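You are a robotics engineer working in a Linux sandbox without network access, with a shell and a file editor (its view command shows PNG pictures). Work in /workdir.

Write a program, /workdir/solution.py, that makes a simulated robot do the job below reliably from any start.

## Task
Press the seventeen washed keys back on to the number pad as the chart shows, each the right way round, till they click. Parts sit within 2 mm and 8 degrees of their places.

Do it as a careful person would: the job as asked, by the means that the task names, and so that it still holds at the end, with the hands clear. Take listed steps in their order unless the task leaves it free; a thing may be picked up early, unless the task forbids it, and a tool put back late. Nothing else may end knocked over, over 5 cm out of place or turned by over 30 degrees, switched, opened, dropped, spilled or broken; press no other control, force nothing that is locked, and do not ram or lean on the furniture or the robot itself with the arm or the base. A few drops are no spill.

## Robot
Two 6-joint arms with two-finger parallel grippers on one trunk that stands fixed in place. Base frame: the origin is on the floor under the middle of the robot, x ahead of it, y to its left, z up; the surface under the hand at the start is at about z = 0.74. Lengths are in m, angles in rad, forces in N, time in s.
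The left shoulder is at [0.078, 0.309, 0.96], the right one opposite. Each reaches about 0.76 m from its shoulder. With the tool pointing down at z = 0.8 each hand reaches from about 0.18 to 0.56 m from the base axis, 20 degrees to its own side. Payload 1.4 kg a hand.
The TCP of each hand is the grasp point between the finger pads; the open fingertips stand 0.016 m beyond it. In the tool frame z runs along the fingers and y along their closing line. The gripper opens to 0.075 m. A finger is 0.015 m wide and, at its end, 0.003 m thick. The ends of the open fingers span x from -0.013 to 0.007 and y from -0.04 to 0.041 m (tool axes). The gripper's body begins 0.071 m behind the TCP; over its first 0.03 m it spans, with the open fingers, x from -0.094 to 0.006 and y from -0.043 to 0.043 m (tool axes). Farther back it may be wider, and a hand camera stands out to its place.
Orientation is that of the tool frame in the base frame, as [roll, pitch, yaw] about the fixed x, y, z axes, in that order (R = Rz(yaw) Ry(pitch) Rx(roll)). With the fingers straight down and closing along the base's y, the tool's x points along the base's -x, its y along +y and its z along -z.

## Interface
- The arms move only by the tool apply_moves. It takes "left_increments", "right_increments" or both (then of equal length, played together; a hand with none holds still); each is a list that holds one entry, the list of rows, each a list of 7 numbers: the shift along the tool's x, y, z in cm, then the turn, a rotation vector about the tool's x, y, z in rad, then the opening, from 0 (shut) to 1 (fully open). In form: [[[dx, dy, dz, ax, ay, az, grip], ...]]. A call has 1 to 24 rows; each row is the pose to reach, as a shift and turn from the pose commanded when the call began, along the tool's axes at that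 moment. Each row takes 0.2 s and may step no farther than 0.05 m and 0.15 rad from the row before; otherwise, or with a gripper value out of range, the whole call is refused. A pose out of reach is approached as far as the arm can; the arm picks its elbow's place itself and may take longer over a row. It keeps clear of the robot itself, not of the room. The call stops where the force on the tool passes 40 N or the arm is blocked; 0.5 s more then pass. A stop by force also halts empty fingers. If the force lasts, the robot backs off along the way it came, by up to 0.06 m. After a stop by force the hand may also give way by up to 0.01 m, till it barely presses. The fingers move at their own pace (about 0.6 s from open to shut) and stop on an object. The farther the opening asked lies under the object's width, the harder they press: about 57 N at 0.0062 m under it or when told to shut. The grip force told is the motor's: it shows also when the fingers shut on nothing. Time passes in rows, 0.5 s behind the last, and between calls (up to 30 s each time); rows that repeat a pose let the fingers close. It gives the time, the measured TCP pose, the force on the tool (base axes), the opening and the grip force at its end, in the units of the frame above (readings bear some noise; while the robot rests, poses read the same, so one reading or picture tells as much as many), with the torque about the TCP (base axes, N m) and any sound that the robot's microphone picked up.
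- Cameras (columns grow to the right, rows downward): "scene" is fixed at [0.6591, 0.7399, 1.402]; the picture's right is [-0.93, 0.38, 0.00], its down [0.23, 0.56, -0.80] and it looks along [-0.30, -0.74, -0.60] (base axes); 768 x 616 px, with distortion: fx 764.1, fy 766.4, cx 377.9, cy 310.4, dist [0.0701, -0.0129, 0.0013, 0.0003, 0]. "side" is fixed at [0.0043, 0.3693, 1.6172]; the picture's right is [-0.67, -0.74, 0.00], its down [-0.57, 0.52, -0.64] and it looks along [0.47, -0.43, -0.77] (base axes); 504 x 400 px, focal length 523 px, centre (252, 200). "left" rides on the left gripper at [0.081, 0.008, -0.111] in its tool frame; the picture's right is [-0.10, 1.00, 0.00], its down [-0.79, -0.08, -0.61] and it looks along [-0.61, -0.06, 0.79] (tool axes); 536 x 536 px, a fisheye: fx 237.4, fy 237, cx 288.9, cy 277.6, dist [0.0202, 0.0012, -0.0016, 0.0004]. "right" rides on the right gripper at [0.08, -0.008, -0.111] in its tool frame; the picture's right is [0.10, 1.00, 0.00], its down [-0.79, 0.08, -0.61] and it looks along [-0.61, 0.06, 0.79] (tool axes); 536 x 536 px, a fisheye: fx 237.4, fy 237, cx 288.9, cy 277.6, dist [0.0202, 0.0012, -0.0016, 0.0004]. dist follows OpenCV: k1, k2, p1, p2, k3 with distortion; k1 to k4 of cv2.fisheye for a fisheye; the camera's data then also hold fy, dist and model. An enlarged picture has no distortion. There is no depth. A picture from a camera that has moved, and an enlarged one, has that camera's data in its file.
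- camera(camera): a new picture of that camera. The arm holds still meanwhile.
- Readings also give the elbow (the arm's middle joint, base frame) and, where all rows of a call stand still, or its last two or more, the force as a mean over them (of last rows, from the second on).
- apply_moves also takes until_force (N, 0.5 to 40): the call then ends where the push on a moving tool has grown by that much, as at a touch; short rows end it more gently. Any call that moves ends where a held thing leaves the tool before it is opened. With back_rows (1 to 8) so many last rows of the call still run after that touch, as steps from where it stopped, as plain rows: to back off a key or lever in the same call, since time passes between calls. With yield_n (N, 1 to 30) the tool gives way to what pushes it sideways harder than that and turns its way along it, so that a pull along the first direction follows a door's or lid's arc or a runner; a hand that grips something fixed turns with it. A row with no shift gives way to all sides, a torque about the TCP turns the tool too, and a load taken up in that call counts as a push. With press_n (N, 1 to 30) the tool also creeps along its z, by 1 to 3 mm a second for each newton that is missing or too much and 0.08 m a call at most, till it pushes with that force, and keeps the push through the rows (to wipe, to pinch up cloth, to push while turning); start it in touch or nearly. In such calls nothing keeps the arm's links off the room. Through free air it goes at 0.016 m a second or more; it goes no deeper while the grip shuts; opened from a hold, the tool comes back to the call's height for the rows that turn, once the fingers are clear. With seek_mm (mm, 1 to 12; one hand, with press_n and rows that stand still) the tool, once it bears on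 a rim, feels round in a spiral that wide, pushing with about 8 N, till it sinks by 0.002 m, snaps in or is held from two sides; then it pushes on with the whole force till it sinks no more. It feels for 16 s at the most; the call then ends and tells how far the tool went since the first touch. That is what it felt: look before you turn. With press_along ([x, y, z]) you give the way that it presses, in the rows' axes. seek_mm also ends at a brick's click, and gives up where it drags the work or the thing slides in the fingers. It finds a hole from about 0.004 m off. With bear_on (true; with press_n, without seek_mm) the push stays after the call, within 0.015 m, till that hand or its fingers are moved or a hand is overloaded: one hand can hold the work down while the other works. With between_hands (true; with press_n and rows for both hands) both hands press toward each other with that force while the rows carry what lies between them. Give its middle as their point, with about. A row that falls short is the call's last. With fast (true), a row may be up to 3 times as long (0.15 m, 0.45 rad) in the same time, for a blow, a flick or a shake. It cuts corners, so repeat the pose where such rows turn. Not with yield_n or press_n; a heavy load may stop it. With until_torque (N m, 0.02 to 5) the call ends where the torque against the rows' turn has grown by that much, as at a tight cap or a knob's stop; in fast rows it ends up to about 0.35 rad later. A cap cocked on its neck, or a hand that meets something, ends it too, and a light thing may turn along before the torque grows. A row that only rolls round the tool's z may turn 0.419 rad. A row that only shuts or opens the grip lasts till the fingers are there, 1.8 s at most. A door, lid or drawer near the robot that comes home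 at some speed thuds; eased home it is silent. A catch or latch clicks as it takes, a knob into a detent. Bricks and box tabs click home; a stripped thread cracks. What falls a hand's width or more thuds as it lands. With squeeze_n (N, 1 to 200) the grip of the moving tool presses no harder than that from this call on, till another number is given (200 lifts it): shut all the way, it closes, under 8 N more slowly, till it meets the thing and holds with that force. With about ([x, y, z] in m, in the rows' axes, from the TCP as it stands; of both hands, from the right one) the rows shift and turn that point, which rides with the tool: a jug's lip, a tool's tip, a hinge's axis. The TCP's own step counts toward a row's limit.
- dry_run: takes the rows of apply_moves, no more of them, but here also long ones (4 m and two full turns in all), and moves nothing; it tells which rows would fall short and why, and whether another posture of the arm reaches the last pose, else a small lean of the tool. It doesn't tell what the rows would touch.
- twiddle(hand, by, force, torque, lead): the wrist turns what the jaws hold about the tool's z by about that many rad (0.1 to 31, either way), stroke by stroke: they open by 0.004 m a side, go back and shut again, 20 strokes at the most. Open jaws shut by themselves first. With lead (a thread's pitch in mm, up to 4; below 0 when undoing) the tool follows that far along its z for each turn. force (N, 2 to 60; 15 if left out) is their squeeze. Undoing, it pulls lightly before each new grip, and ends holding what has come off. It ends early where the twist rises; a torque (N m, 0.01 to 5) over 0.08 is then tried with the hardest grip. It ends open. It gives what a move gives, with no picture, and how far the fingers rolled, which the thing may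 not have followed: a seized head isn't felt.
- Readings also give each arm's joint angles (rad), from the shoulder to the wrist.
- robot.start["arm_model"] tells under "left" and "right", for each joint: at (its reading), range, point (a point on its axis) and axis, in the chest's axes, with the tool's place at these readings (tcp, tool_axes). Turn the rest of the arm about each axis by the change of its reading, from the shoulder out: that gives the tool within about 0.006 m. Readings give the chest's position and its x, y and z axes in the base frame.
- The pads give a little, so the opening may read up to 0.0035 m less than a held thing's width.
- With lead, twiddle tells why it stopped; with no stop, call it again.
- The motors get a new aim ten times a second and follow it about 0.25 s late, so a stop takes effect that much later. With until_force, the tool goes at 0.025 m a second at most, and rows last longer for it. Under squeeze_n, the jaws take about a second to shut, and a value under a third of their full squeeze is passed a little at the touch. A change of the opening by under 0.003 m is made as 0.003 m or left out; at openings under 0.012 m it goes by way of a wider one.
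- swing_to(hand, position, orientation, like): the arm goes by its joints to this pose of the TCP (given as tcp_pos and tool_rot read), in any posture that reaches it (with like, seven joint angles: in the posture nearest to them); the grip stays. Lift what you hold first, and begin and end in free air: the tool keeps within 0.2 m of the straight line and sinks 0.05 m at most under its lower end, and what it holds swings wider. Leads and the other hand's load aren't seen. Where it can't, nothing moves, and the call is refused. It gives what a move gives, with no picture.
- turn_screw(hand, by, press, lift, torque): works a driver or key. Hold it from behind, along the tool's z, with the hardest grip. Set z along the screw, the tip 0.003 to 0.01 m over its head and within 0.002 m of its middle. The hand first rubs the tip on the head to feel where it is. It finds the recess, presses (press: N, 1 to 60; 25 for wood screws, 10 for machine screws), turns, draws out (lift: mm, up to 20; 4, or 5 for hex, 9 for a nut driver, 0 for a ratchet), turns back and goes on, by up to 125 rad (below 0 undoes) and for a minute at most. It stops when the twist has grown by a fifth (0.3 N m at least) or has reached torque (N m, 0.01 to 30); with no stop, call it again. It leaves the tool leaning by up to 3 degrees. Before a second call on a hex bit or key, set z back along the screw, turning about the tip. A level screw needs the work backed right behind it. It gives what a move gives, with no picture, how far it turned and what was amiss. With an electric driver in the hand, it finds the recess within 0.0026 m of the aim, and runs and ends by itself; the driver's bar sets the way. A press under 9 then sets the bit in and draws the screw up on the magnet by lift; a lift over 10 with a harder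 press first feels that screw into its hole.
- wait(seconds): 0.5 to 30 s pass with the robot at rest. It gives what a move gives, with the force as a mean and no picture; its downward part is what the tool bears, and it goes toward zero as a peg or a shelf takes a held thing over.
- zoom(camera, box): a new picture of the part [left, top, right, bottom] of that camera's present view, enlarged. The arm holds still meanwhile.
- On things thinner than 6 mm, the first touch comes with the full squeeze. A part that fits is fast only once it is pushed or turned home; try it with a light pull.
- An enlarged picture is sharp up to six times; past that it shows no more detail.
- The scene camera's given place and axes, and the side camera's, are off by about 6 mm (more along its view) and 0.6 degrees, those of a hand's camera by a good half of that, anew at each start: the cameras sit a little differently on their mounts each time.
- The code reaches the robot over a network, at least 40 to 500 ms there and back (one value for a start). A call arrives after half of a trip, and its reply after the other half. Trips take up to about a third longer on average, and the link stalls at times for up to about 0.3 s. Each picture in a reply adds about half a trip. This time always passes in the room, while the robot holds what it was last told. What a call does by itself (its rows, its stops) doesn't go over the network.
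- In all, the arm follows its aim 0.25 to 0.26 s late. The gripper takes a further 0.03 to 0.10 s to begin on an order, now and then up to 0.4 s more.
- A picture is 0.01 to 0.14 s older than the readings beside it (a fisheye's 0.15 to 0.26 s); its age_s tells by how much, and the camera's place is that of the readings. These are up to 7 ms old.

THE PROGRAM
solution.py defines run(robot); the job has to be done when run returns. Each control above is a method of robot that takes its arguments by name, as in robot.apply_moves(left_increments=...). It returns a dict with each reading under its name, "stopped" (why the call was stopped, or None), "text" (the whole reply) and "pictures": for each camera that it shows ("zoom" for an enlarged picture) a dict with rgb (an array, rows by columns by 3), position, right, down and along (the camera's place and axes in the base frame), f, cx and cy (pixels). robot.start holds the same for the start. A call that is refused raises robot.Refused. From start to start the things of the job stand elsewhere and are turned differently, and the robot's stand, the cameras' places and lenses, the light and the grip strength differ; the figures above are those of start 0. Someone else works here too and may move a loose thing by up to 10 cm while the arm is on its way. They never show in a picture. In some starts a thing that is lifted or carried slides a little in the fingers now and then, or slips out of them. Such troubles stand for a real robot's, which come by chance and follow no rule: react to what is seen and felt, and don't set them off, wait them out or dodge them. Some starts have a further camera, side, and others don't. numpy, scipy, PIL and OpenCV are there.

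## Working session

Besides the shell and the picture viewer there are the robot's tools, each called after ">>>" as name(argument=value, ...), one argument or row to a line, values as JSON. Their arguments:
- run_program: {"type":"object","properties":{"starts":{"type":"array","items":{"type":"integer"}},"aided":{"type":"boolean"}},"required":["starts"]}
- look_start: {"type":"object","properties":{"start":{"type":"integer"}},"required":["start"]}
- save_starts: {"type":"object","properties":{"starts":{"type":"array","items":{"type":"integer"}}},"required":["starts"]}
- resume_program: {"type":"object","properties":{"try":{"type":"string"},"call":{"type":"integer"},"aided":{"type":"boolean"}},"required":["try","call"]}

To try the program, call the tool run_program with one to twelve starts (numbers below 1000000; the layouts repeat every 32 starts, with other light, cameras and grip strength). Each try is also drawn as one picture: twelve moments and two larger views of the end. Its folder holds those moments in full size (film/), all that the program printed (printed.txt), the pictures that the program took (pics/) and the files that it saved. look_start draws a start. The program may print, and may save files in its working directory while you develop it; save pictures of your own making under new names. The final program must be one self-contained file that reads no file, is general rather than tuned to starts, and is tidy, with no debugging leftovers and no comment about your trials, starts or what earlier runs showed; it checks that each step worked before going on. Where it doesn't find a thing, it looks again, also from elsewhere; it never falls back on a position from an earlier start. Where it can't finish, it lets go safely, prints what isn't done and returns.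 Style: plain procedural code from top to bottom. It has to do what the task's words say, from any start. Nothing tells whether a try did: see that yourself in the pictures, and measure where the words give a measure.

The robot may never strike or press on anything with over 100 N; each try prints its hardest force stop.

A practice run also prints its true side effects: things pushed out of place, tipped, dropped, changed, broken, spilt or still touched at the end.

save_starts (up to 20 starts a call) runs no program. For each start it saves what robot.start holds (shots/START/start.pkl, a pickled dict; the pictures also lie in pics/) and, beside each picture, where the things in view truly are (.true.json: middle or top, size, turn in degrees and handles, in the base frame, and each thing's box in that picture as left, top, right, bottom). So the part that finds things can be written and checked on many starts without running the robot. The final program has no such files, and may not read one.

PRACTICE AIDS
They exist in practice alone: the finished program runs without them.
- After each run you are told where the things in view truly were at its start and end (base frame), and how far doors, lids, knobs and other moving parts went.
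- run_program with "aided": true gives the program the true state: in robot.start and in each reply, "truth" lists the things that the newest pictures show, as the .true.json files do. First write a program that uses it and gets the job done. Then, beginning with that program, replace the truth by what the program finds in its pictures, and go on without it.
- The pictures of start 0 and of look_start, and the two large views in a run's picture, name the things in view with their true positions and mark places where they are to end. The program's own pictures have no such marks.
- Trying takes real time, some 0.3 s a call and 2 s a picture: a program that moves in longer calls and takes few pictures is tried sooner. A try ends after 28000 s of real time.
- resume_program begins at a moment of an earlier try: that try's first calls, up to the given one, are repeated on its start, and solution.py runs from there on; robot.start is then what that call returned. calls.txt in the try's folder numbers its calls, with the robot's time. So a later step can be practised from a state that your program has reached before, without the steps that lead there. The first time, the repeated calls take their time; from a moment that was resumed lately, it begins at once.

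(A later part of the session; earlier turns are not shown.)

View /tmp/m1.png

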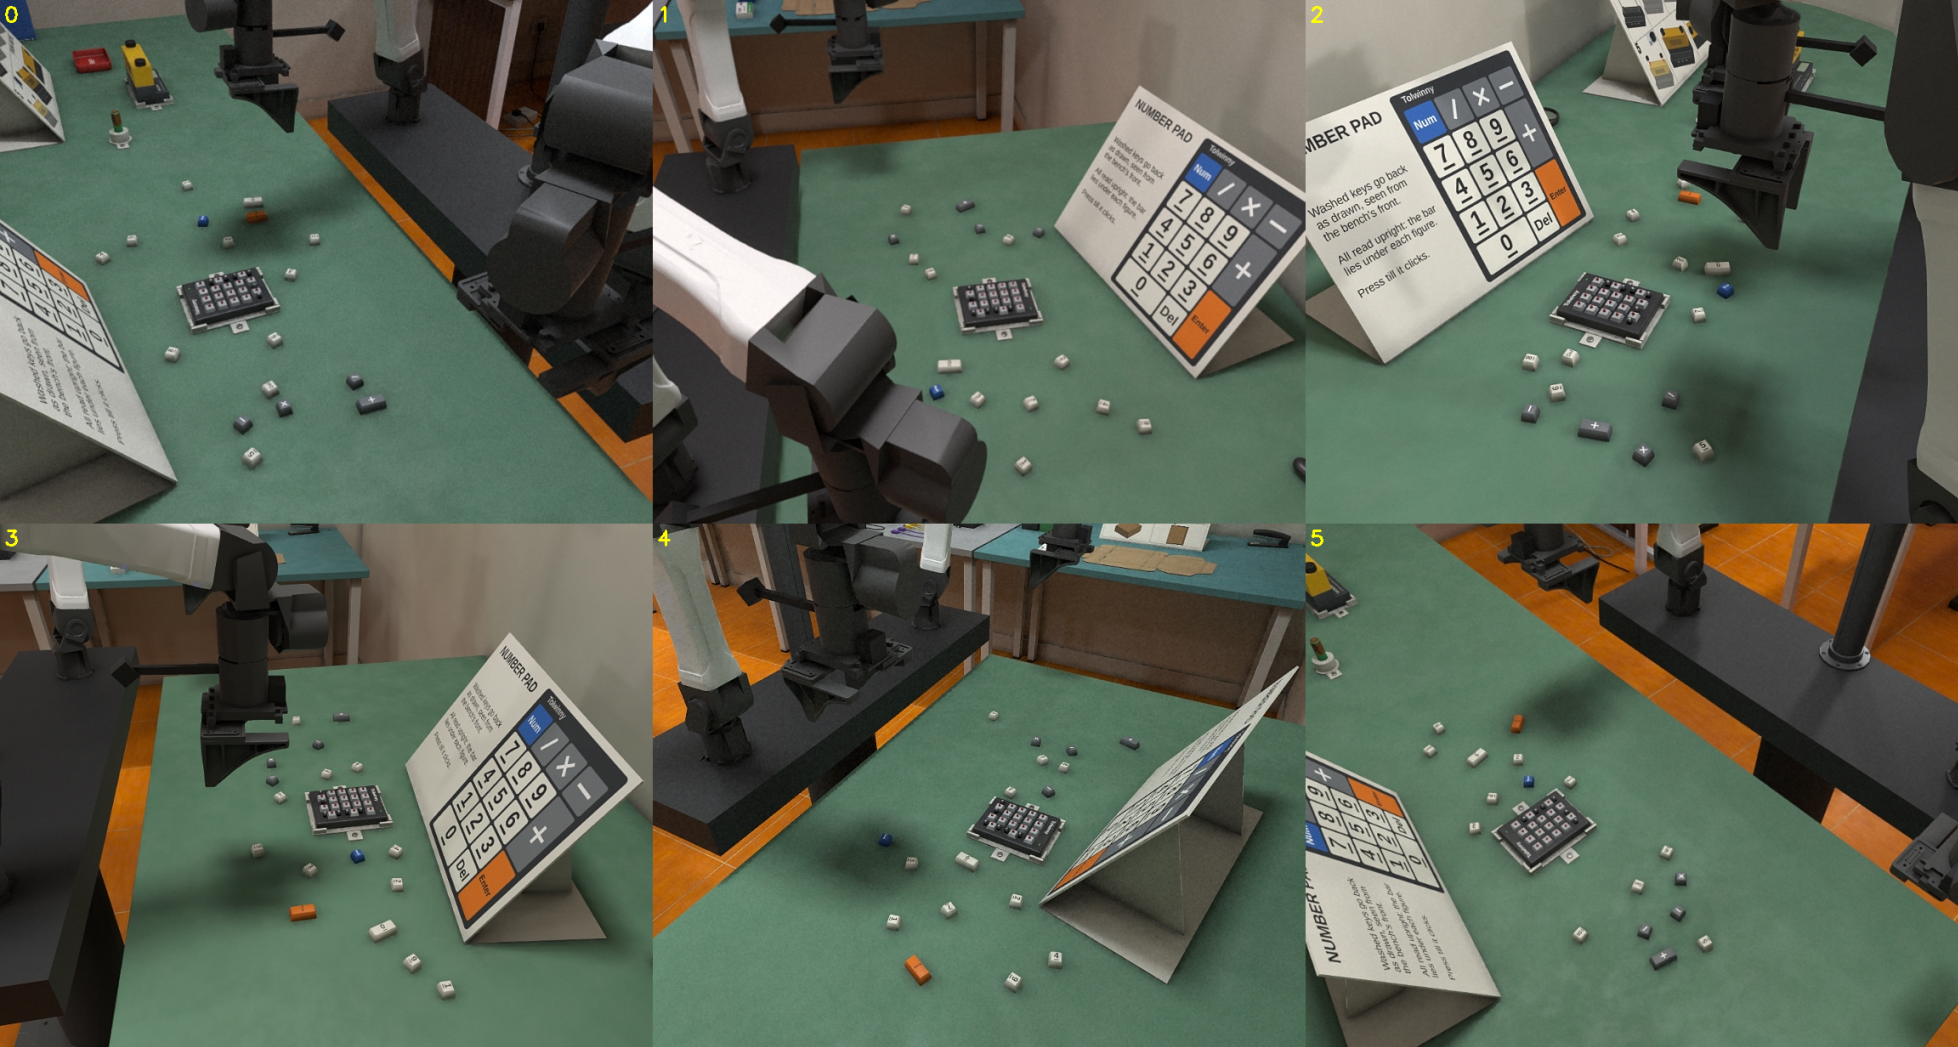

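View /tmp/m2.png

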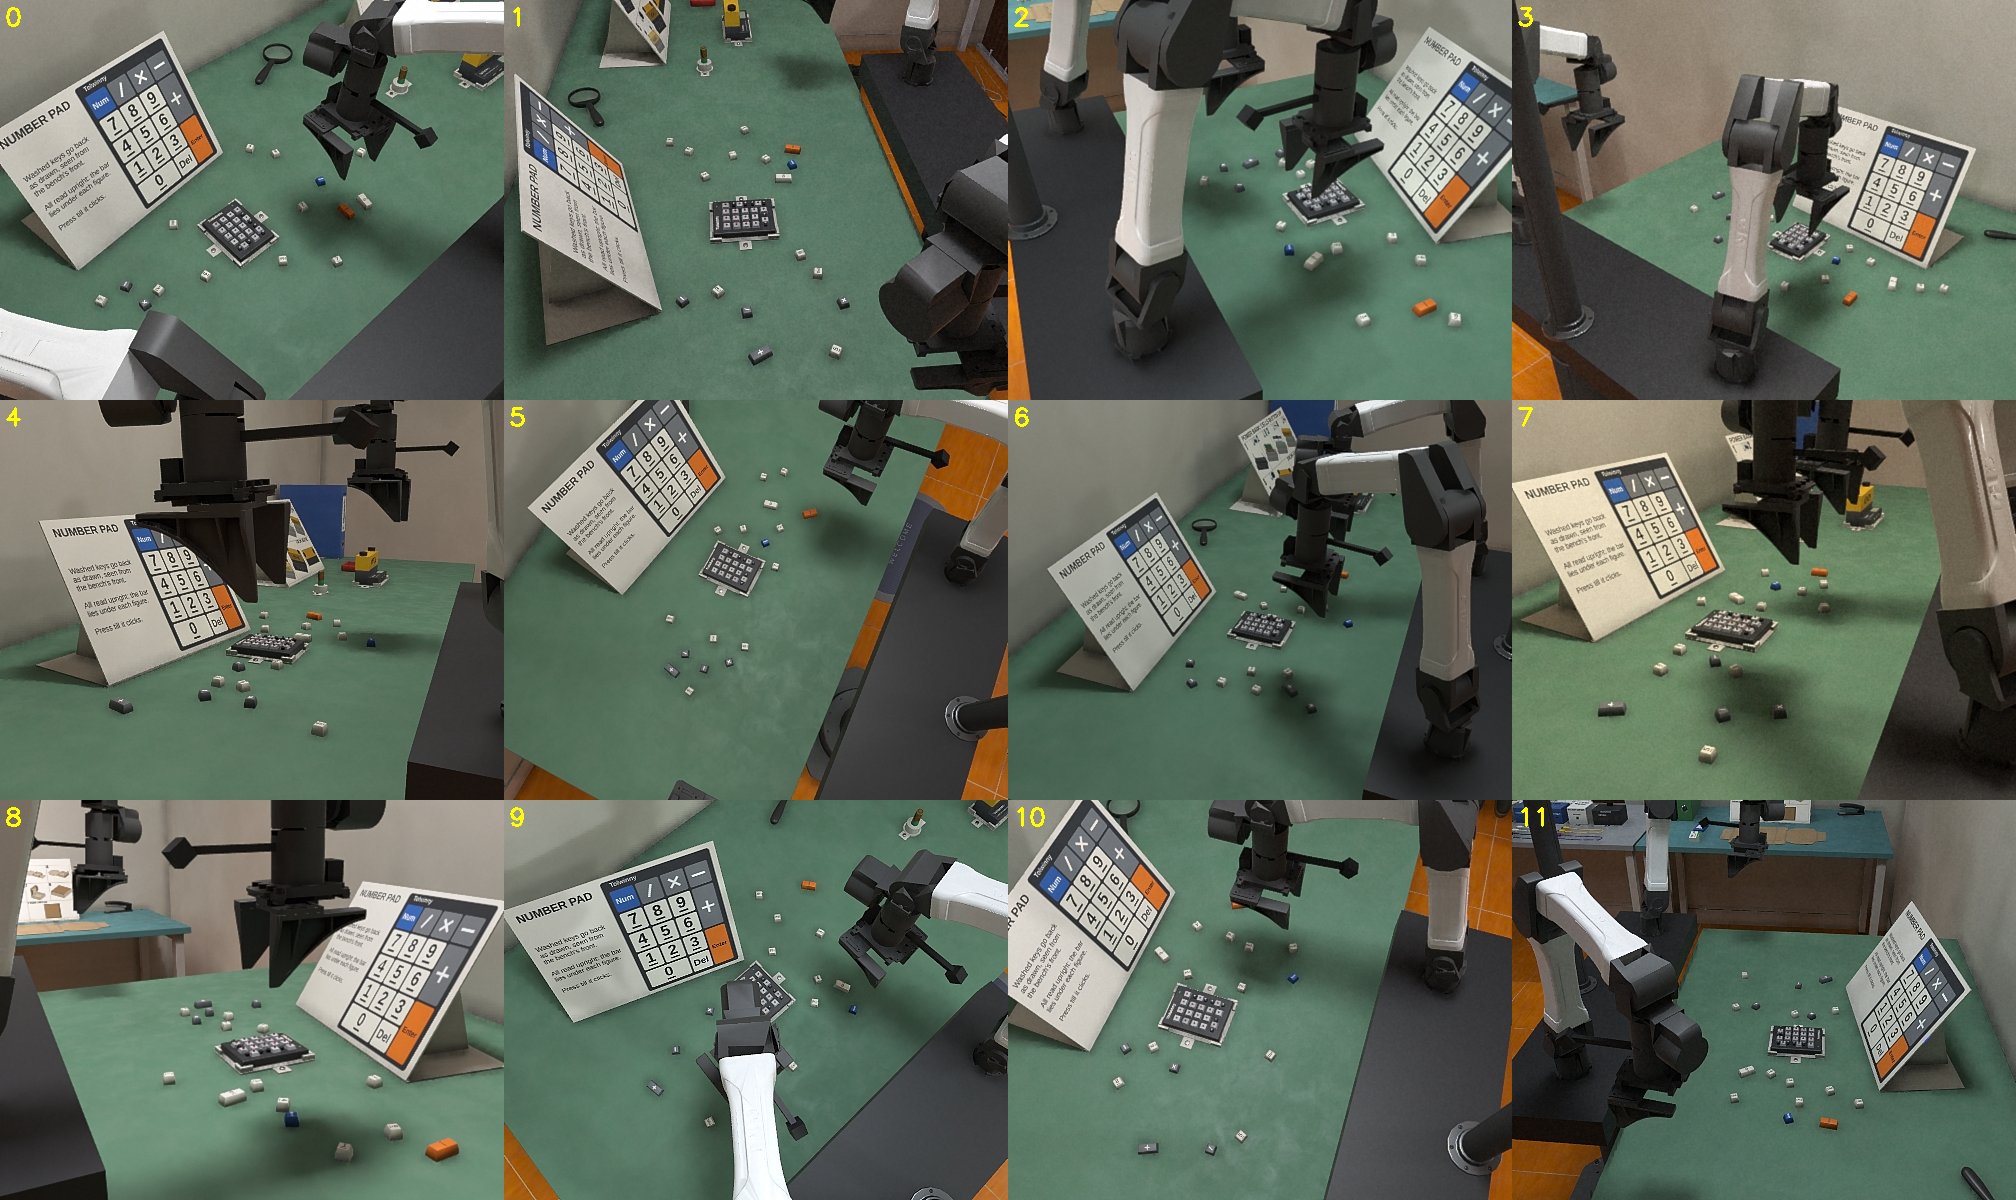

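```bash
cd /workdir; cat > /tmp/st.py <<'E'
import json,numpy as np,glob
allt={}
names=set()
for s in range(32):
    T={}
    for f in glob.glob(f'shots/{s}/pics/*.true.json'):
        for t in json.load(open(f))['things']:
            T[tuple(t['centre'])]=t; names.add(t['name'])
    allt[s]=list(T.values())
print(names)
import matplotlib; matplotlib.use('Agg')
E
python3 /tmp/st.py
cat > /tmp/st.py <<'E'
import json,numpy as np,glob,cv2
allt={}
for s in range(32):
    T={}
    for f in sorted(glob.glob(f'shots/{s}/pics/*.true.json')):
        for t in json.load(open(f))['things']:
            T[tuple(t['centre'])]=t
    allt[s]=list(T.values())
    K=[t for t in T.values() if 'key' in t['name']]
    P=np.array([t['centre'][:2] for t in K])
    D=np.linalg.norm(P[:,None]-P[None],axis=2)+np.eye(len(P))
    print(s,len(K),P.min(0),P.max(0),'mind',D.min().round(3),'yaw',sorted(int(t['yaw']) for t in K), set(t['tilt'] for t in K),[ (t['name'],t['centre'],t['yaw']) for t in T.values() if 'key' not in t['name']])
E
python3 /tmp/st.py; pip list 2>/dev/null | head -50; which gcc g++
```

```text
{'grey key', 'white key', 'orange key', 'blue key'}
0 16 [ 0.314 -0.393] [0.662 0.263] mind 0.044 yaw [-150, -128, -112, -107, -104, -98, -95, -94, -91, -82, -81, -74, -65, -62, -38, -14] {0} []
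1 16 [ 0.337 -0.286] [0.655 0.326] mind 0.051 yaw [-139, -122, -119, -108, -97, -84, -78, -77, -76, -73, -64, -62, -60, -54, -50, -7] {0} []
2 16 [ 0.303 -0.389] [0.564 0.177] mind 0.042 yaw [-127, -123, -113, -105, -104, -95, -89, -86, -81, -79, -78, -55, -54, -42, -32, 25] {0} []
3 16 [ 0.387 -0.443] [0.603 0.24 ] mind 0.052 yaw [-140, -127, -99, -98, -97, -90, -89, -89, -80, -75, -66, -55, -54, -53, -53, 18] {0} []
4 16 [ 0.304 -0.43 ] [0.645 0.217] mind 0.047 yaw [-118, -113, -108, -99, -98, -94, -79, -78, -78, -73, -67, -49, -34, -29, -7, 19] {0} []
5 16 [ 0.431 -0.447] [0.63  0.184] mind 0.049 yaw [-138, -129, -104, -102, -94, -82, -82, -81, -81, -70, -64, -49, -46, -41, -33, 10] {0} []
6 16 [ 0.31 -0.36] [0.606 0.203] mind 0.051 yaw [-133, -125, -102, -97, -95, -88, -85, -79, -76, -64, -52, -50, -32, -30, -14, 168] {0} []
7 16 [ 0.326 -0.381] [0.614 0.294] mind 0.063 yaw [-117, -101, -93, -88, -88, -88, -88, -64, -62, -60, -59, -53, -51, -42, -32, 21] {0} []
8 16 [ 0.323 -0.387] [0.612 0.284] mind 0.041 yaw [-126, -114, -105, -104, -104, -103, -100, -97, -90, -89, -87, -86, -65, -49, 6, 9] {0} []
9 16 [ 0.324 -0.373] [0.693 0.234] mind 0.059 yaw [-111, -105, -84, -81, -75, -66, -53, -53, -52, -40, -39, -38, -37, -36, -30, 21] {0} []
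10 16 [ 0.333 -0.421] [0.625 0.152] mind 0.05 yaw [-127, -115, -112, -103, -93, -92, -89, -86, -67, -64, -63, -58, -44, -36, -31, 58] {0} []
11 16 [ 0.331 -0.292] [0.64  0.267] mind 0.044 yaw [-98, -97, -84, -80, -80, -76, -76, -73, -68, -68, -60, -56, -48, -48, -30, 32] {0} []
12 16 [ 0.419 -0.27 ] [0.685 0.387] mind 0.046 yaw [-127, -97, -93, -86, -85, -84, -83, -82, -74, -71, -70, -57, -52, -33, -31, -4] {0} []
13 16 [ 0.358 -0.379] [0.641 0.31 ] mind 0.052 yaw [-135, -116, -114, -95, -92, -91, -91, -81, -75, -72, -67, -61, -55, -54, -43, -28] {0} []
14 16 [ 0.348 -0.279] [0.625 0.296] mind 0.04 yaw [-144, -121, -120, -115, -94, -94, -89, -85, -85, -84, -62, -57, -56, -47, -41, -21] {0} []
15 16 [ 0.33  -0.376] [0.611 0.293] mind 0.04 yaw [-146, -138, -122, -105, -103, -95, -83, -78, -78, -78, -71, -55, -54, -51, -50, -8] {0} []
16 16 [ 0.368 -0.29 ] [0.615 0.305] mind 0.045 yaw [-137, -112, -108, -99, -74, -74, -67, -66, -66, -61, -57, -56, -51, -45, -44, 6] {0} []
17 16 [ 0.344 -0.336] [0.626 0.315] mind 0.055 yaw [-115, -115, -113, -96, -89, -88, -84, -83, -80, -78, -75, -74, -70, -41, -33, 28] {0} []
18 16 [ 0.362 -0.377] [0.629 0.258] mind 0.045 yaw [-140, -131, -104, -96, -88, -86, -84, -83, -79, -65, -58, -58, -52, -51, -48, -1] {0} []
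19 16 [ 0.332 -0.402] [0.597 0.207] mind 0.042 yaw [-180, -136, -129, -126, -102, -102, -97, -80, -77, -57, -48, -46, -45, -38, -11, 8] {0} []
20 16 [ 0.322 -0.48 ] [0.648 0.201] mind 0.059 yaw [-145, -115, -96, -94, -92, -90, -89, -87, -85, -78, -63, -63, -58, -50, -48, -29] {0} []
21 16 [ 0.369 -0.419] [0.654 0.195] mind 0.052 yaw [-122, -116, -107, -101, -100, -99, -98, -98, -96, -81, -51, -50, -48, -48, -47, -23] {0} []
22 16 [ 0.316 -0.281] [0.573 0.42 ] mind 0.049 yaw [-135, -125, -105, -101, -90, -89, -85, -82, -80, -79, -73, -66, -49, -47, -47, -46] {0} []
23 16 [ 0.321 -0.397] [0.567 0.259] mind 0.047 yaw [-136, -136, -113, -110, -106, -103, -91, -90, -79, -73, -68, -65, -60, -55, -50, 8] {0} []
24 16 [ 0.312 -0.472] [0.625 0.219] mind 0.046 yaw [-170, -148, -106, -102, -100, -96, -95, -94, -94, -84, -82, -58, -43, -36, -6, 4] {0} []
25 16 [ 0.341 -0.437] [0.618 0.255] mind 0.057 yaw [-129, -122, -121, -112, -111, -111, -101, -86, -71, -70, -67, -66, -47, 20, 88, 98] {0} []
26 16 [ 0.366 -0.387] [0.665 0.229] mind 0.045 yaw [-133, -110, -101, -100, -94, -92, -88, -87, -84, -82, -72, -68, -64, -47, 1, 178] {0} []
27 16 [ 0.341 -0.262] [0.623 0.421] mind 0.058 yaw [-120, -115, -114, -101, -101, -97, -88, -84, -84, -81, -80, -73, -70, -67, -62, 2] {0} []
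28 16 [ 0.345 -0.275] [0.657 0.354] mind 0.046 yaw [-136, -125, -117, -111, -103, -102, -96, -72, -55, -53, -45, -44, -39, -30, -4, 48] {0} []
29 16 [ 0.369 -0.277] [0.731 0.367] mind 0.039 yaw [-113, -99, -90, -84, -82, -81, -78, -70, -68, -68, -56, -56, -48, -42, 72, 74] {0} []
30 16 [ 0.316 -0.492] [0.624 0.126] mind 0.055 yaw [-139, -114, -103, -99, -92, -75, -74, -64, -61, -61, -54, -50, -48, -44, 23, 177] {0} []
31 16 [ 0.363 -0.423] [0.558 0.212] mind 0.048 yaw [-121, -119, -114, -97, -97, -96, -93, -85, -81, -79, -78, -67, -62, -57, -56, 23] {0} []Traceback (most recent call last):
  File "/tmp/st.py", line 11, in <module>
    import matplotlib; matplotlib.use('Agg')
    ^^^^^^^^^^^^^^^^^
ModuleNotFoundError: No module named 'matplotlib'
which: no gcc in (/usr/local/sbin:/usr/local/bin:/usr/sbin:/usr/bin:/sbin:/bin)
which: no g++ in (/usr/local/sbin:/usr/local/bin:/usr/sbin:/usr/bin:/sbin:/bin)
```

>>> look_start(
  start=2,
)

```text
t: 0.0
left_tcp_pos: [0.2729, 0.0356, 0.9988]
left_tool_rot: [3.14, 0.021, 3.124]
left_wrist_force: [0.4, -0.3, -0.1]
left_wrist_torque: [-0.02, -0.02, -0.01]
left_finger_gap: 0.0749
left_gripper_force: 0.1
left_joint angles: [0.808, 0.37, 0.0, 1.306, 1.452, 1.587, 0.791]
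left_elbow: [0.14, 0.2161, 1.2061]
right_tcp_pos: [0.3402, -0.2004, 0.9612]
right_tool_rot: [3.129, 0.005, -3.133]
right_wrist_force: [-0.4, -0.3, -0.5]
right_wrist_torque: [0.03, -0.01, 0.01]
right_finger_gap: 0.0749
right_gripper_force: 0.0
right_joint angles: [0.295, 0.25, 0.0, 1.616, 1.265, 1.56, 0.284]
right_elbow: [0.142, -0.275, 1.2158]
chest position: [-0.0001, -0.0, 0.9599]
chest axes: [[1.0, -0.0004, 0.0], [0.0004, 1.0, 0.0], [0.0, 0.0, 1.0]]
pictures: runs/003_start2/pics/000_scene.png, runs/003_start2/pics/000_right.png, runs/003_start2/pics/000_left.png, runs/003_start2/pics/000_side.png
```

View /workdir/runs/003_start2/pics/000_scene.png

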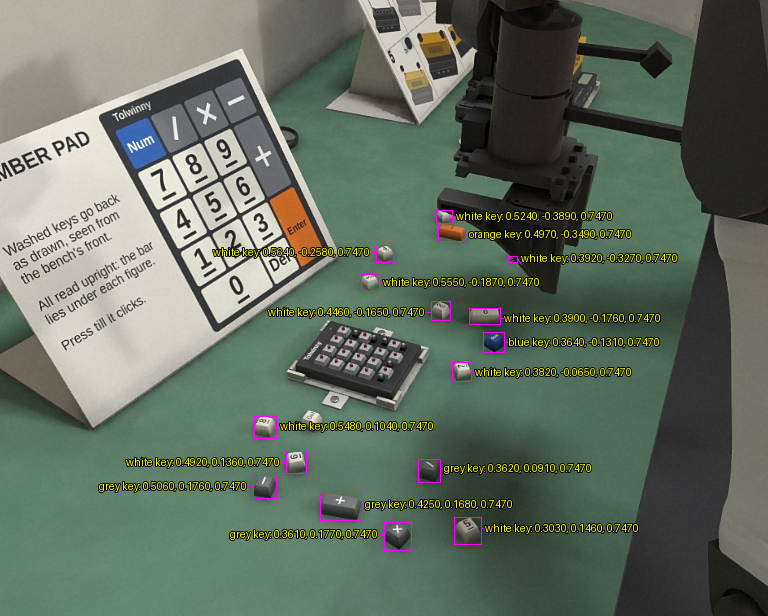

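```bash
mkdir -p /workdir/dev; cd /workdir; cat > dev/base.py <<'E'
import numpy as np, cv2, pickle
from scipy.spatial.transform import Rotation as Rot
np.set_printoptions(precision=4, suppress=True, linewidth=200)
DOWN = np.diag([-1.0, 1.0, -1.0])
S = {}
def rz(a): return Rot.from_euler('z', a).as_matrix()
def ry(a): return Rot.from_euler('y', a).as_matrix()
def pose(r, h): return np.array(r[h+'_tcp_pos']), Rot.from_euler('xyz', r[h+'_tool_rot']).as_matrix()
def init(robot):
    S['robot']=robot; S['last']=robot.start
    for h in ('left','right'):
        p,R=pose(robot.start,h); S[h]=dict(p=p,R=R,g=min(1,robot.start[h+'_finger_gap']/0.075))
def move(h,p=None,R=None,g=None,step=0.03,turn=0.12,hold=0,show=True,**kw):
    c=S[h]; p=c['p'] if p is None else np.array(p,float); R=c['R'] if R is None else R; g=c['g'] if g is None else g
    d=c['R'].T@(p-c['p']); a=Rot.from_matrix(c['R'].T@R).as_rotvec()
    n=int(max(1,np.ceil(np.linalg.norm(d)/step),np.ceil(np.linalg.norm(a)/turn)))
    n=min(n,24-hold)
    rows=[[*map(float,d*100*min(k,n)/n),*map(float,a*min(k,n)/n),float(g)] for k in range(1,n+1+hold)]
    r=S['robot'].apply_moves(**{h+'_increments':[rows]},**kw)
    c.update(p=p,R=R,g=g); S['last']=r
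    pm,Rm=pose(r,h)
    if show: print('t',r['t'],h,'cmd',p,'err mm',(pm-p)*1e3,'deg',np.degrees(Rot.from_matrix(Rm@R.T).as_rotvec()).round(2),'F',r[h+'_wrist_force'],'gap',r[h+'_finger_gap'],r[h+'_gripper_force'],r['stopped'],list(r.get('pictures',{})))
    return r
E
cat > dev/e1.py <<'E'
def run(robot):
    init(robot)
    r=move('right',[0.46,-0.03,0.86],DOWN)
    print(r['text']); print(r.keys())
    r=robot.camera(camera='right'); print(r['text']); print(r.keys())
    r=move('right',[0.49,-0.03,0.80],DOWN)
    r=robot.camera(camera='right')
    r=robot.zoom(camera='right',box=[189,150,389,350]); print(r['text']); print({k:(v if k!='rgb' else v.shape) for k,v in r['pictures']['zoom'].items()})
    r=robot.zoom(camera='right',box=[244,220,334,310]); print({k:(v if k!='rgb' else v.shape) for k,v in r['pictures']['zoom'].items()})
    r=move('right',g=0.2,hold=3)
    r=robot.zoom(camera='right',box=[229,210,349,330])
    r=move('right',g=0.0,hold=3)
    r=robot.zoom(camera='right',box=[229,210,349,330])
    r=robot.zoom(camera='scene',box=[190,250,350,410]); print({k:(v if k!='rgb' else v.shape) for k,v in r['pictures']['zoom'].items()})
    r=robot.zoom(camera='scene',box=[260,440,400,560]); print({k:(v if k!='rgb' else v.shape) for k,v in r['pictures']['zoom'].items()})
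    r=robot.zoom(camera='right',box=[129,150,449,330]); print({k:(v if k!='rgb' else v.shape) for k,v in r['pictures']['zoom'].items()})
    r=move('right',[0.456,-0.176,0.80],DOWN,g=0.5)
    r=move('right',[0.456,-0.176,0.775],DOWN)
    r=robot.zoom(camera='right',box=[229,190,349,310]); print(r.get('truth'))
    for ax in range(3):
        for s in (1,1,1,1,1,-1,-1,-1,-1,-1):
            d=np.zeros(3); d[ax]=s*0.001
            move('right',S['right']['p']+d)
E
cat dev/base.py dev/e1.py > solution.py
```

```text
(no output)
```

>>> run_program(
  starts=[0],
  aided=true,
)

```text
start 0: the program ran to its end; ended at 37 s after 46 calls; force stops 0; side effects: none; picture: runs/004_start0/film.png
truly, at the start (base frame, m): blue key middle [0.481, -0.258, 0.747], turned -112.0 degrees; grey key middle [0.385, 0.198, 0.747], turned -81.0 degrees; grey key middle [0.489, 0.206, 0.747], turned -91.0 degrees; grey key middle [0.545, 0.21, 0.747], turned -62.0 degrees; white key middle [0.314, -0.128, 0.747], turned -107.0 degrees; white key middle [0.602, 0.057, 0.747], turned -128.0 degrees; white key middle [0.609, -0.242, 0.747], turned -104.0 degrees; grey key middle [0.382, 0.242, 0.747], turned -94.0 degrees; white key middle [0.662, -0.21, 0.747], turned -150.0 degrees; white key middle [0.549, 0.263, 0.747], turned -65.0 degrees; white key middle [0.46, 0.084, 0.747], turned -74.0 degrees; white key middle [0.479, -0.393, 0.747], turned -82.0 degrees; white key middle [0.456, -0.176, 0.747], turned -98.0 degrees; white key middle [0.386, -0.05, 0.747], turned -38.0 degrees; orange key middle [0.386, -0.236, 0.747], turned -95.0 degrees; white key middle [0.377, -0.285, 0.747], turned -14.0 degrees
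truly, at the end (base frame, m): blue key middle [0.481, -0.258, 0.747], turned -112.0 degrees; grey key middle [0.385, 0.198, 0.747], turned -81.0 degrees; grey key middle [0.489, 0.206, 0.747], turned -91.0 degrees; grey key middle [0.545, 0.21, 0.747], turned -62.0 degrees; white key middle [0.314, -0.128, 0.747], turned -107.0 degrees; white key middle [0.602, 0.057, 0.747], turned -128.0 degrees; white key middle [0.609, -0.242, 0.747], turned -104.0 degrees; grey key middle [0.382, 0.242, 0.747], turned -94.0 degrees; white key middle [0.662, -0.21, 0.747], turned -150.0 degrees; white key middle [0.549, 0.263, 0.747], turned -65.0 degrees; white key middle [0.46, 0.084, 0.747], turned -74.0 degrees; white key middle [0.479, -0.393, 0.747], turned -82.0 degrees; white key middle [0.456, -0.176, 0.747], turned -98.0 degrees; white key middle [0.386, -0.05, 0.747], turned -38.0 degrees; orange key middle [0.386, -0.236, 0.747], turned -95.0 degrees; white key middle [0.377, -0.285, 0.747], turned -14.0 degrees
 0.775] err mm [-30.6  -2.7  39.7] deg [-0.08  1.72 -0.61] F [0.1, -0.4, 1.2] gap 0.0381 0.0 None []
t 22.9 right cmd [ 0.456 -0.173  0.775] err mm [-30.7  -3.3  39.6] deg [-0.08  1.72 -0.49] F [-0.8, -1.6, 1.2] gap 0.0381 0.0 None []
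t 23.8 right cmd [ 0.456 -0.172  0.775] err mm [-30.8  -3.8  39.7] deg [-0.08  1.72 -0.61] F [-0.8, -1.0, 0.6] gap 0.0381 0.0 None []
t 24.6 right cmd [ 0.456 -0.171  0.775] err mm [-30.8  -4.6  39.7] deg [-0.08  1.72 -0.72] F [-0.8, -1.1, 1.1] gap 0.0381 0.1 None []
t 25.5 right cmd [ 0.456 -0.172  0.775] err mm [-30.8  -3.5  39.6] deg [-0.08  1.72 -0.72] F [-1.5, -0.4, 0.8] gap 0.0381 0.1 None []
t 26.4 right cmd [ 0.456 -0.173  0.775] err mm [-30.8  -2.6  39.6] deg [-0.08  1.72 -0.72] F [-1.2, -0.2, 1.5] gap 0.0381 0.1 None []
t 27.2 right cmd [ 0.456 -0.174  0.775] err mm [-30.6  -2.2  39.6] deg [-0.08  1.72 -0.78] F [-2.2, -0.3, 0.4] gap 0.0381 0.1 None []
t 28.1 right cmd [ 0.456 -0.175  0.775] err mm [-30.4  -1.9  39.2] deg [-0.08  1.72 -0.89] F [-1.1, 0.7, 0.4] gap 0.0381 0.1 None []
t 28.9 right cmd [ 0.456 -0.176  0.775] err mm [-30.4  -0.9  39.2] deg [-0.08  1.72 -0.89] F [0.2, 0.4, -0.1] gap 0.0381 0.1 None []
t 29.7 right cmd [ 0.456 -0.176  0.776] err mm [-30.5  -1.   38.2] deg [-0.08  1.72 -0.89] F [0.6, -0.1, 0.7] gap 0.0381 0.2 None []
t 30.6 right cmd [ 0.456 -0.176  0.777] err mm [-30.5  -1.   37.2] deg [-0.08  1.72 -0.89] F [1.0, 0.0, 0.8] gap 0.0381 0.0 None []
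t 31.4 right cmd [ 0.456 -0.176  0.778] err mm [-30.5  -1.   36.1] deg [-0.08  1.72 -0.89] F [0.3, 0.2, 0.7] gap 0.0381 0.0 None []
t 32.3 right cmd [ 0.456 -0.176  0.779] err mm [-30.5  -1.   35.1] deg [-0.08  1.72 -0.89] F [1.1, -0.3, 0.5] gap 0.0381 0.1 None []
t 33.1 right cmd [ 0.456 -0.176  0.78 ] err mm [-30.6  -1.   34.1] deg [-0.08  1.72 -0.89] F [-0.2, 0.4, -0.6] gap 0.0381 0.1 None []
t 34.0 right cmd [ 0.456 -0.176  0.779] err mm [-30.6  -1.   35.1] deg [-0.08  1.72 -0.89] F [0.9, -0.5, 0.1] gap 0.0381 0.0 None []
t 34.8 right cmd [ 0.456 -0.176  0.778] err mm [-30.6  -1.1  36.1] deg [-0.08  1.72 -0.89] F [0.8, -0.3, -0.7] gap 0.0381 0.0 None []
t 35.7 right cmd [ 0.456 -0.176  0.777] err mm [-30.6  -1.1  37. ] deg [-0.08  1.72 -0.89] F [1.1, 0.2, 0.8] gap 0.0381 0.1 None []
t 36.5 right cmd [ 0.456 -0.176  0.776] err mm [-30.6  -1.1  38. ] deg [-0.08  1.72 -0.89] F [0.8, -0.1, 0.9] gap 0.0381 0.1 None []
t 37.3 right cmd [ 0.456 -0.176  0.775] err mm [-30.7  -1.1  38.9] deg [-0.08  1.78 -0.89] F [1.5, -0.2, 1.0] gap 0.0381 0.0 None []
```

```bash
cd /workdir/runs/004_start0; ls . pics film | head -80; head -100 printed.txt | cut -c1-420
```

```text
.:
calls.txt
film
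film.png
pics
printed.txt
solution.py

film:
00_0s.png
01_6s.png
02_6s.png
03_12s.png
04_17s.png
05_22s.png
06_22s.png
07_27s.png
08_32s.png
09_37s.png
10_37s.png
11_37s.png

pics:
000_left.json
000_left.png
000_right.json
000_right.png
000_scene.json
000_scene.png
000_side.json
000_side.png
002_right.json
002_right.png
004_right.json
004_right.png
005_zoom.json
005_zoom.png
006_zoom.json
006_zoom.png
009_zoom.json
009_zoom.png
011_zoom.json
011_zoom.png
012_zoom.json
012_zoom.png
013_zoom.json
013_zoom.png
014_zoom.json
014_zoom.png
018_zoom.json
018_zoom.png
t 2.2 right cmd [ 0.46 -0.03  0.86] err mm [ 4.6 -1.6  4.9] deg [ 1.59 -1.6   0.63] F [-2.6, -2.6, -0.7] gap 0.075 0.0 None []
t: 2.2
left_tcp_pos: [0.2821, 0.432, 0.9793]
left_tool_rot: [-3.135, -0.032, -3.128]
left_wrist_force: [0.3, -0.1, 0.5]
left_wrist_torque: [0.04, 0.03, -0.02]
left_finger_gap: 0.075
left_gripper_force: 0.0
left_joint angles: [-0.459, 0.124, 0.0, 1.702, 1.346, 1.578, -0.443]
left_elbow: [0.107, 0.323, 1.2221]
right_tcp_pos: [0.4646, -0.0316, 0.8649]
right_tool_rot: [3.114, 0.028, -3.131]
right_wrist_force: [-2.6, -2.6, -0.7]
right_wrist_torque: [0.08, -0.07, 0.03]
right_finger_gap: 0.075
right_gripper_force: 0.0
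right_joint angles: [0.536, 1.206, 0.0, 0.398, 1.499, 1.56, 0.527]
right_elbow: [0.2891, -0.1639, 1.0541]
right hand out of reach, approached as far as the arm can: row 8 (row 8: joint 4 at its end (1 is at the shoulder); short by 0.004 m and 0.0 rad)
right joints allow a turn about the tool's z of: [1.396, 0.0]
chest position: [-0.0001, 0.0001, 0.96]
chest axes: [[1.0, 0.0, 0.0], [0.0, 1.0, 0.0], [0.0, 0.0, 1.0]]
dict_keys(['stopped', 'text', 't', 'left_tcp_pos', 'left_tool_rot', 'left_wrist_force', 'left_wrist_torque', 'left_finger_gap', 'left_gripper_force', 'left_joint angles', 'left_elbow', 'right_tcp_pos', 'right_tool_rot', 'right_wrist_force', 'right_wrist_torque', 'right_finger_gap', 'right_gripper_force', 'right_joint angles', 'right_elbow', 'right hand out of reach, approached as far as the arm can', "right joints al
taken
dict_keys(['stopped', 'text', 'taken', 'truth', 'pictures'])
t 3.5 right cmd [ 0.49 -0.03  0.8 ] err mm [-27.6  -3.5  48. ] deg [0.49 0.29 0.32] F [-0.8, -0.5, 1.1] gap 0.075 0.2 None []
2.28 times; it has an f, cx and cy of its own
{'position': array([ 0.3868, -0.0404,  0.9683]), 'right': array([-0.1029,  0.9939,  0.0388]), 'down': array([0.7511, 0.0521, 0.6581]), 'along': array([ 0.6522,  0.0969, -0.7519]), 'f': 541.0, 'cx': 267.6, 'cy': 348.8, 'age_s': 0.242, 'rgb': (536, 536, 3)}
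{'position': array([ 0.3889, -0.039 ,  0.9664]), 'right': array([-0.1038,  0.9935,  0.0456]), 'down': array([0.7414, 0.0468, 0.6694]), 'along': array([ 0.663 ,  0.1033, -0.7415]), 'f': 1371.4, 'cx': 267.5, 'cy': 344.3, 'age_s': 0.251, 'rgb': (536, 536, 3)}
t 5.9 right cmd [ 0.49 -0.03  0.8 ] err mm [-30.1  -4.6  25.5] deg [-0.5   2.    0.33] F [1.9, 1.7, -1.9] gap 0.0153 0.0 None []
t 7.8 right cmd [ 0.49 -0.03  0.8 ] err mm [-30.5  -5.2  25.5] deg [-0.61  2.12  0.22] F [2.4, 1.6, -2.4] gap 0.0 41.1 None []
{'position': array([0.6591, 0.7399, 1.402 ]), 'right': array([-0.9262,  0.3771,  0.    ]), 'down': array([ 0.2262,  0.5555, -0.8002]), 'along': array([-0.3018, -0.7411, -0.5997]), 'f': 2947.4, 'cx': 798.6, 'cy': 232.0, 'age_s': 0.042, 'rgb': (614, 768, 3)}
{'position': array([0.6591, 0.7399, 1.402 ]), 'right': array([-0.9262,  0.3771,  0.    ]), 'down': array([ 0.2262,  0.5555, -0.8002]), 'along': array([-0.3018, -0.7411, -0.5997]), 'f': 3975.3, 'cx': 632.1, 'cy': -669.5, 'age_s': 0.034, 'rgb': (614, 768, 3)}
{'position': array([ 0.3834, -0.0424,  0.9389]), 'right': array([-0.1014,  0.9948, -0.0065]), 'down': array([0.8084, 0.0862, 0.5824]), 'along': array([ 0.5799,  0.0538, -0.8129]), 'f': 301.3, 'cx': 267.7, 'cy': 335.2, 'age_s': 0.23, 'rgb': (536, 536, 3)}
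t 10.8 right cmd [ 0.456 -0.176  0.8  ] err mm [-25.7   0.1  39.2] deg [ 0.6  -0.75 -0.6 ] F [-5.6, -1.9, 0.3] gap 0.0381 0.1 stopped in row 5 (right hand): the arm was blocked; the commanded pose is now the measured one []
t 11.7 right cmd [ 0.456 -0.176  0.775] err mm [-40.8  -4.4  38.6] deg [-0.59  3.33 -0.59] F [-4.8, -1.6, 0.2] gap 0.0381 0.0 None []
[{'name': 'blue key', 'centre': [0.481, -0.258, 0.747], 'size': [0.018, 0.018, 0.014], 'yaw': -112.0, 'tilt': 0, 'foot_top_z': [0.74, 0.754]}, {'name': 'grey key', 'centre': [0.385, 0.198, 0.747], 'size': [0.018, 0.018, 0.014], 'yaw': -81.0, 'tilt': 0, 'foot_top_z': [0.74, 0.754]}, {'name': 'grey key', 'centre': [0.489, 0.206, 0.747], 'size': [0.018, 0.018, 0.014], 'yaw': -91.0, 'tilt': 0, 'foot_top_z': [0.74, 0.754]
t 12.8 right cmd [ 0.457 -0.176  0.775] err mm [-39.5  -4.1  37.9] deg [-0.36  2.81 -0.71] F [-5.6, -1.4, 0.7] gap 0.0381 0.0 None []
t 13.6 right cmd [ 0.458 -0.176  0.775] err mm [-36.4  -2.7  40. ] deg [-0.19  2.12 -0.6 ] F [-7.1, -1.4, 1.0] gap 0.0381 0.1 None []
t 14.5 right cmd [ 0.459 -0.176  0.775] err mm [-37.3  -2.7  39.9] deg [-0.19  2.12 -0.6 ] F [-6.1, -2.9, 1.0] gap 0.0381 0.0 None []
t 15.3 right cmd [ 0.46  -0.176  0.775] err mm [-34.5  -1.8  39.7] deg [-0.08  1.83 -0.66] F [-6.0, -1.0, 0.4] gap 0.0381 0.0 None []
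t 16.1 right cmd [ 0.461 -0.176  0.775] err mm [-35.   -1.9  39.6] deg [-0.08  1.72 -0.72] F [-6.2, -1.9, 0.5] gap 0.0381 0.1 None []
t 16.9 right cmd [ 0.46  -0.176  0.775] err mm [-33.9  -1.6  39.6] deg [-0.08  1.72 -0.72] F [-6.3, -1.5, 0.1] gap 0.0381 0.2 None []
t 17.8 right cmd [ 0.459 -0.176  0.775] err mm [-32.9  -1.7  39.6] deg [-0.08  1.72 -0.72] F [-3.5, -0.8, 0.1] gap 0.0381 0.1 None []
t 18.6 right cmd [ 0.458 -0.176  0.775] err mm [-31.9  -1.6  39.6] deg [-0.08  1.72 -0.72] F [-3.7, 0.0, -0.2] gap 0.0381 0.0 None []
t 19.6 right cmd [ 0.457 -0.176  0.775] err mm [-31.   -1.4  39.6] deg [-0.08  1.72 -0.72] F [-1.3, 0.1, 0.4] gap 0.0381 0.0 None []
t 20.4 right cmd [ 0.456 -0.176  0.775] err mm [-30.1  -1.5  39.6] deg [-0.08  1.72 -0.72] F [0.4, 0.3, -0.1] gap 0.0381 0.1 None []
t 21.2 right cmd [ 0.456 -0.175  0.775] err mm [-30.6  -1.8  39.7] deg [-0.08  1.72 -0.61] F [-0.1, -0.6, 0.2] gap 0.0381 0.0 None []
t 22.1 right cmd [ 0.456 -0.174  0.775] err mm [-30.6  -2.7  39.7] deg [-0.08  1.72 -0.61] F [0.1, -0.4, 1.2] gap 0.0381 0.0 None []
t 22.9 right cmd [ 0.456 -0.173  0.775] err mm [-30.7  -3.3  39.6] deg [-0.08  1.72 -0.49] F [-0.8, -1.6, 1.2] gap 0.0381 0.0 None []
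t 23.8 right cmd [ 0.456 -0.172  0.775] err mm [-30.8  -3.8  39.7] deg [-0.08  1.72 -0.61] F [-0.8, -1.0, 0.6] gap 0.0381 0.0 None []
t 24.6 right cmd [ 0.456 -0.171  0.775] err mm [-30.8  -4.6  39.7] deg [-0.08  1.72 -0.72] F [-0.8, -1.1, 1.1] gap 0.0381 0.1 None []
t 25.5 right cmd [ 0.456 -0.172  0.775] err mm [-30.8  -3.5  39.6] deg [-0.08  1.72 -0.72] F [-1.5, -0.4, 0.8] gap 0.0381 0.1 None []
t 26.4 right cmd [ 0.456 -0.173  0.775] err mm [-30.8  -2.6  39.6] deg [-0.08  1.72 -0.72] F [-1.2, -0.2, 1.5] gap 0.0381 0.1 None []
t 27.2 right cmd [ 0.456 -0.174  0.775] err mm [-30.6  -2.2  39.6] deg [-0.08  1.72 -0.78] F [-2.2, -0.3, 0.4] gap 0.0381 0.1 None []
t 28.1 right cmd [ 0.456 -0.175  0.775] err mm [-30.4  -1.9  39.2] deg [-0.08  1.72 -0.89] F [-1.1, 0.7, 0.4] gap 0.0381 0.1 None []
t 28.9 right cmd [ 0.456 -0.176  0.775] err mm [-30.4  -0.9  39.2] deg [-0.08  1.72 -0.89] F [0.2, 0.4, -0.1] gap 0.0381 0.1 None []
t 29.7 right cmd [ 0.456 -0.176  0.776] err mm [-30.5  -1.   38.2] deg [-0.08  1.72 -0.89] F [0.6, -0.1, 0.7] gap 0.0381 0.2 None []
t 30.6 right cmd [ 0.456 -0.176  0.777] err mm [-30.5  -1.   37.2] deg [-0.08  1.72 -0.89] F [1.0, 0.0, 0.8] gap 0.0381 0.0 None []
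t 31.4 right cmd [ 0.456 -0.176  0.778] err mm [-30.5  -1.   36.1] deg [-0.08  1.72 -0.89] F [0.3, 0.2, 0.7] gap 0.0381 0.0 None []
t 32.3 right cmd [ 0.456 -0.176  0.779] err mm [-30.5  -1.   35.1] deg [-0.08  1.72 -0.89] F [1.1, -0.3, 0.5] gap 0.0381 0.1 None []
t 33.1 right cmd [ 0.456 -0.176  0.78 ] err mm [-30.6  -1.   34.1] deg [-0.08  1.72 -0.89] F [-0.2, 0.4, -0.6] gap 0.0381 0.1 None []
t 34.0 right cmd [ 0.456 -0.176  0.779] err mm [-30.6  -1.   35.1] deg [-0.08  1.72 -0.89] F [0.9, -0.5, 0.1] gap 0.0381 0.0 None []
t 34.8 right cmd [ 0.456 -0.176  0.778] err mm [-30.6  -1.1  36.1] deg [-0.08  1.72 -0.89] F [0.8, -0.3, -0.7] gap 0.0381 0.0 None []
t 35.7 right cmd [ 0.456 -0.176  0.777] err mm [-30.6  -1.1  37. ] deg [-0.08  1.72 -0.89] F [1.1, 0.2, 0.8] gap 0.0381 0.1 None []
t 36.5 right cmd [ 0.456 -0.176  0.776] err mm [-30.6  -1.1  38. ] deg [-0.08  1.72 -0.89] F [0.8, -0.1, 0.9] gap 0.0381 0.1 None []
t 37.3 right cmd [ 0.456 -0.176  0.775] err mm [-30.7  -1.1  38.9] deg [-0.08  1.78 -0.89] F [1.5, -0.2, 1.0] gap 0.0381 0.0 None []
```

```bash
cd /workdir; cat > dev/mont.py <<'E'
import sys,cv2,numpy as np,os
def mont(files,cols,out,size=None):
    ims=[]
    for f in files:
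        im=cv2.imread(f) if isinstance(f,str) else f
        if size: 
            s=size/max(im.shape[:2]); im=cv2.resize(im,None,fx=s,fy=s,interpolation=cv2.INTER_AREA if s<1 else cv2.INTER_CUBIC)
        if isinstance(f,str): cv2.putText(im,os.path.basename(f)[:-4],(3,14),0,0.5,(0,255,255),1)
        ims.append(im)
    h=max(i.shape[0] for i in ims);w=max(i.shape[1] for i in ims)
    rows=(len(ims)+cols-1)//cols
    M=np.zeros((rows*h,cols*w,3),np.uint8)
    for k,i in enumerate(ims): M[k//cols*h:k//cols*h+i.shape[0],k%cols*w:k%cols*w+i.shape[1]]=i
    cv2.imwrite(out,M)
if __name__=='__main__':
    mont(sys.argv[3:],int(sys.argv[1]),'/tmp/m.png',int(sys.argv[2]))
E
cd runs/004_start0/pics; python3 /workdir/dev/mont.py 3 536 004_right.png 005_zoom.png 009_zoom.png 011_zoom.png 012_zoom.png 013_zoom.png
```

```text
(no output)
```

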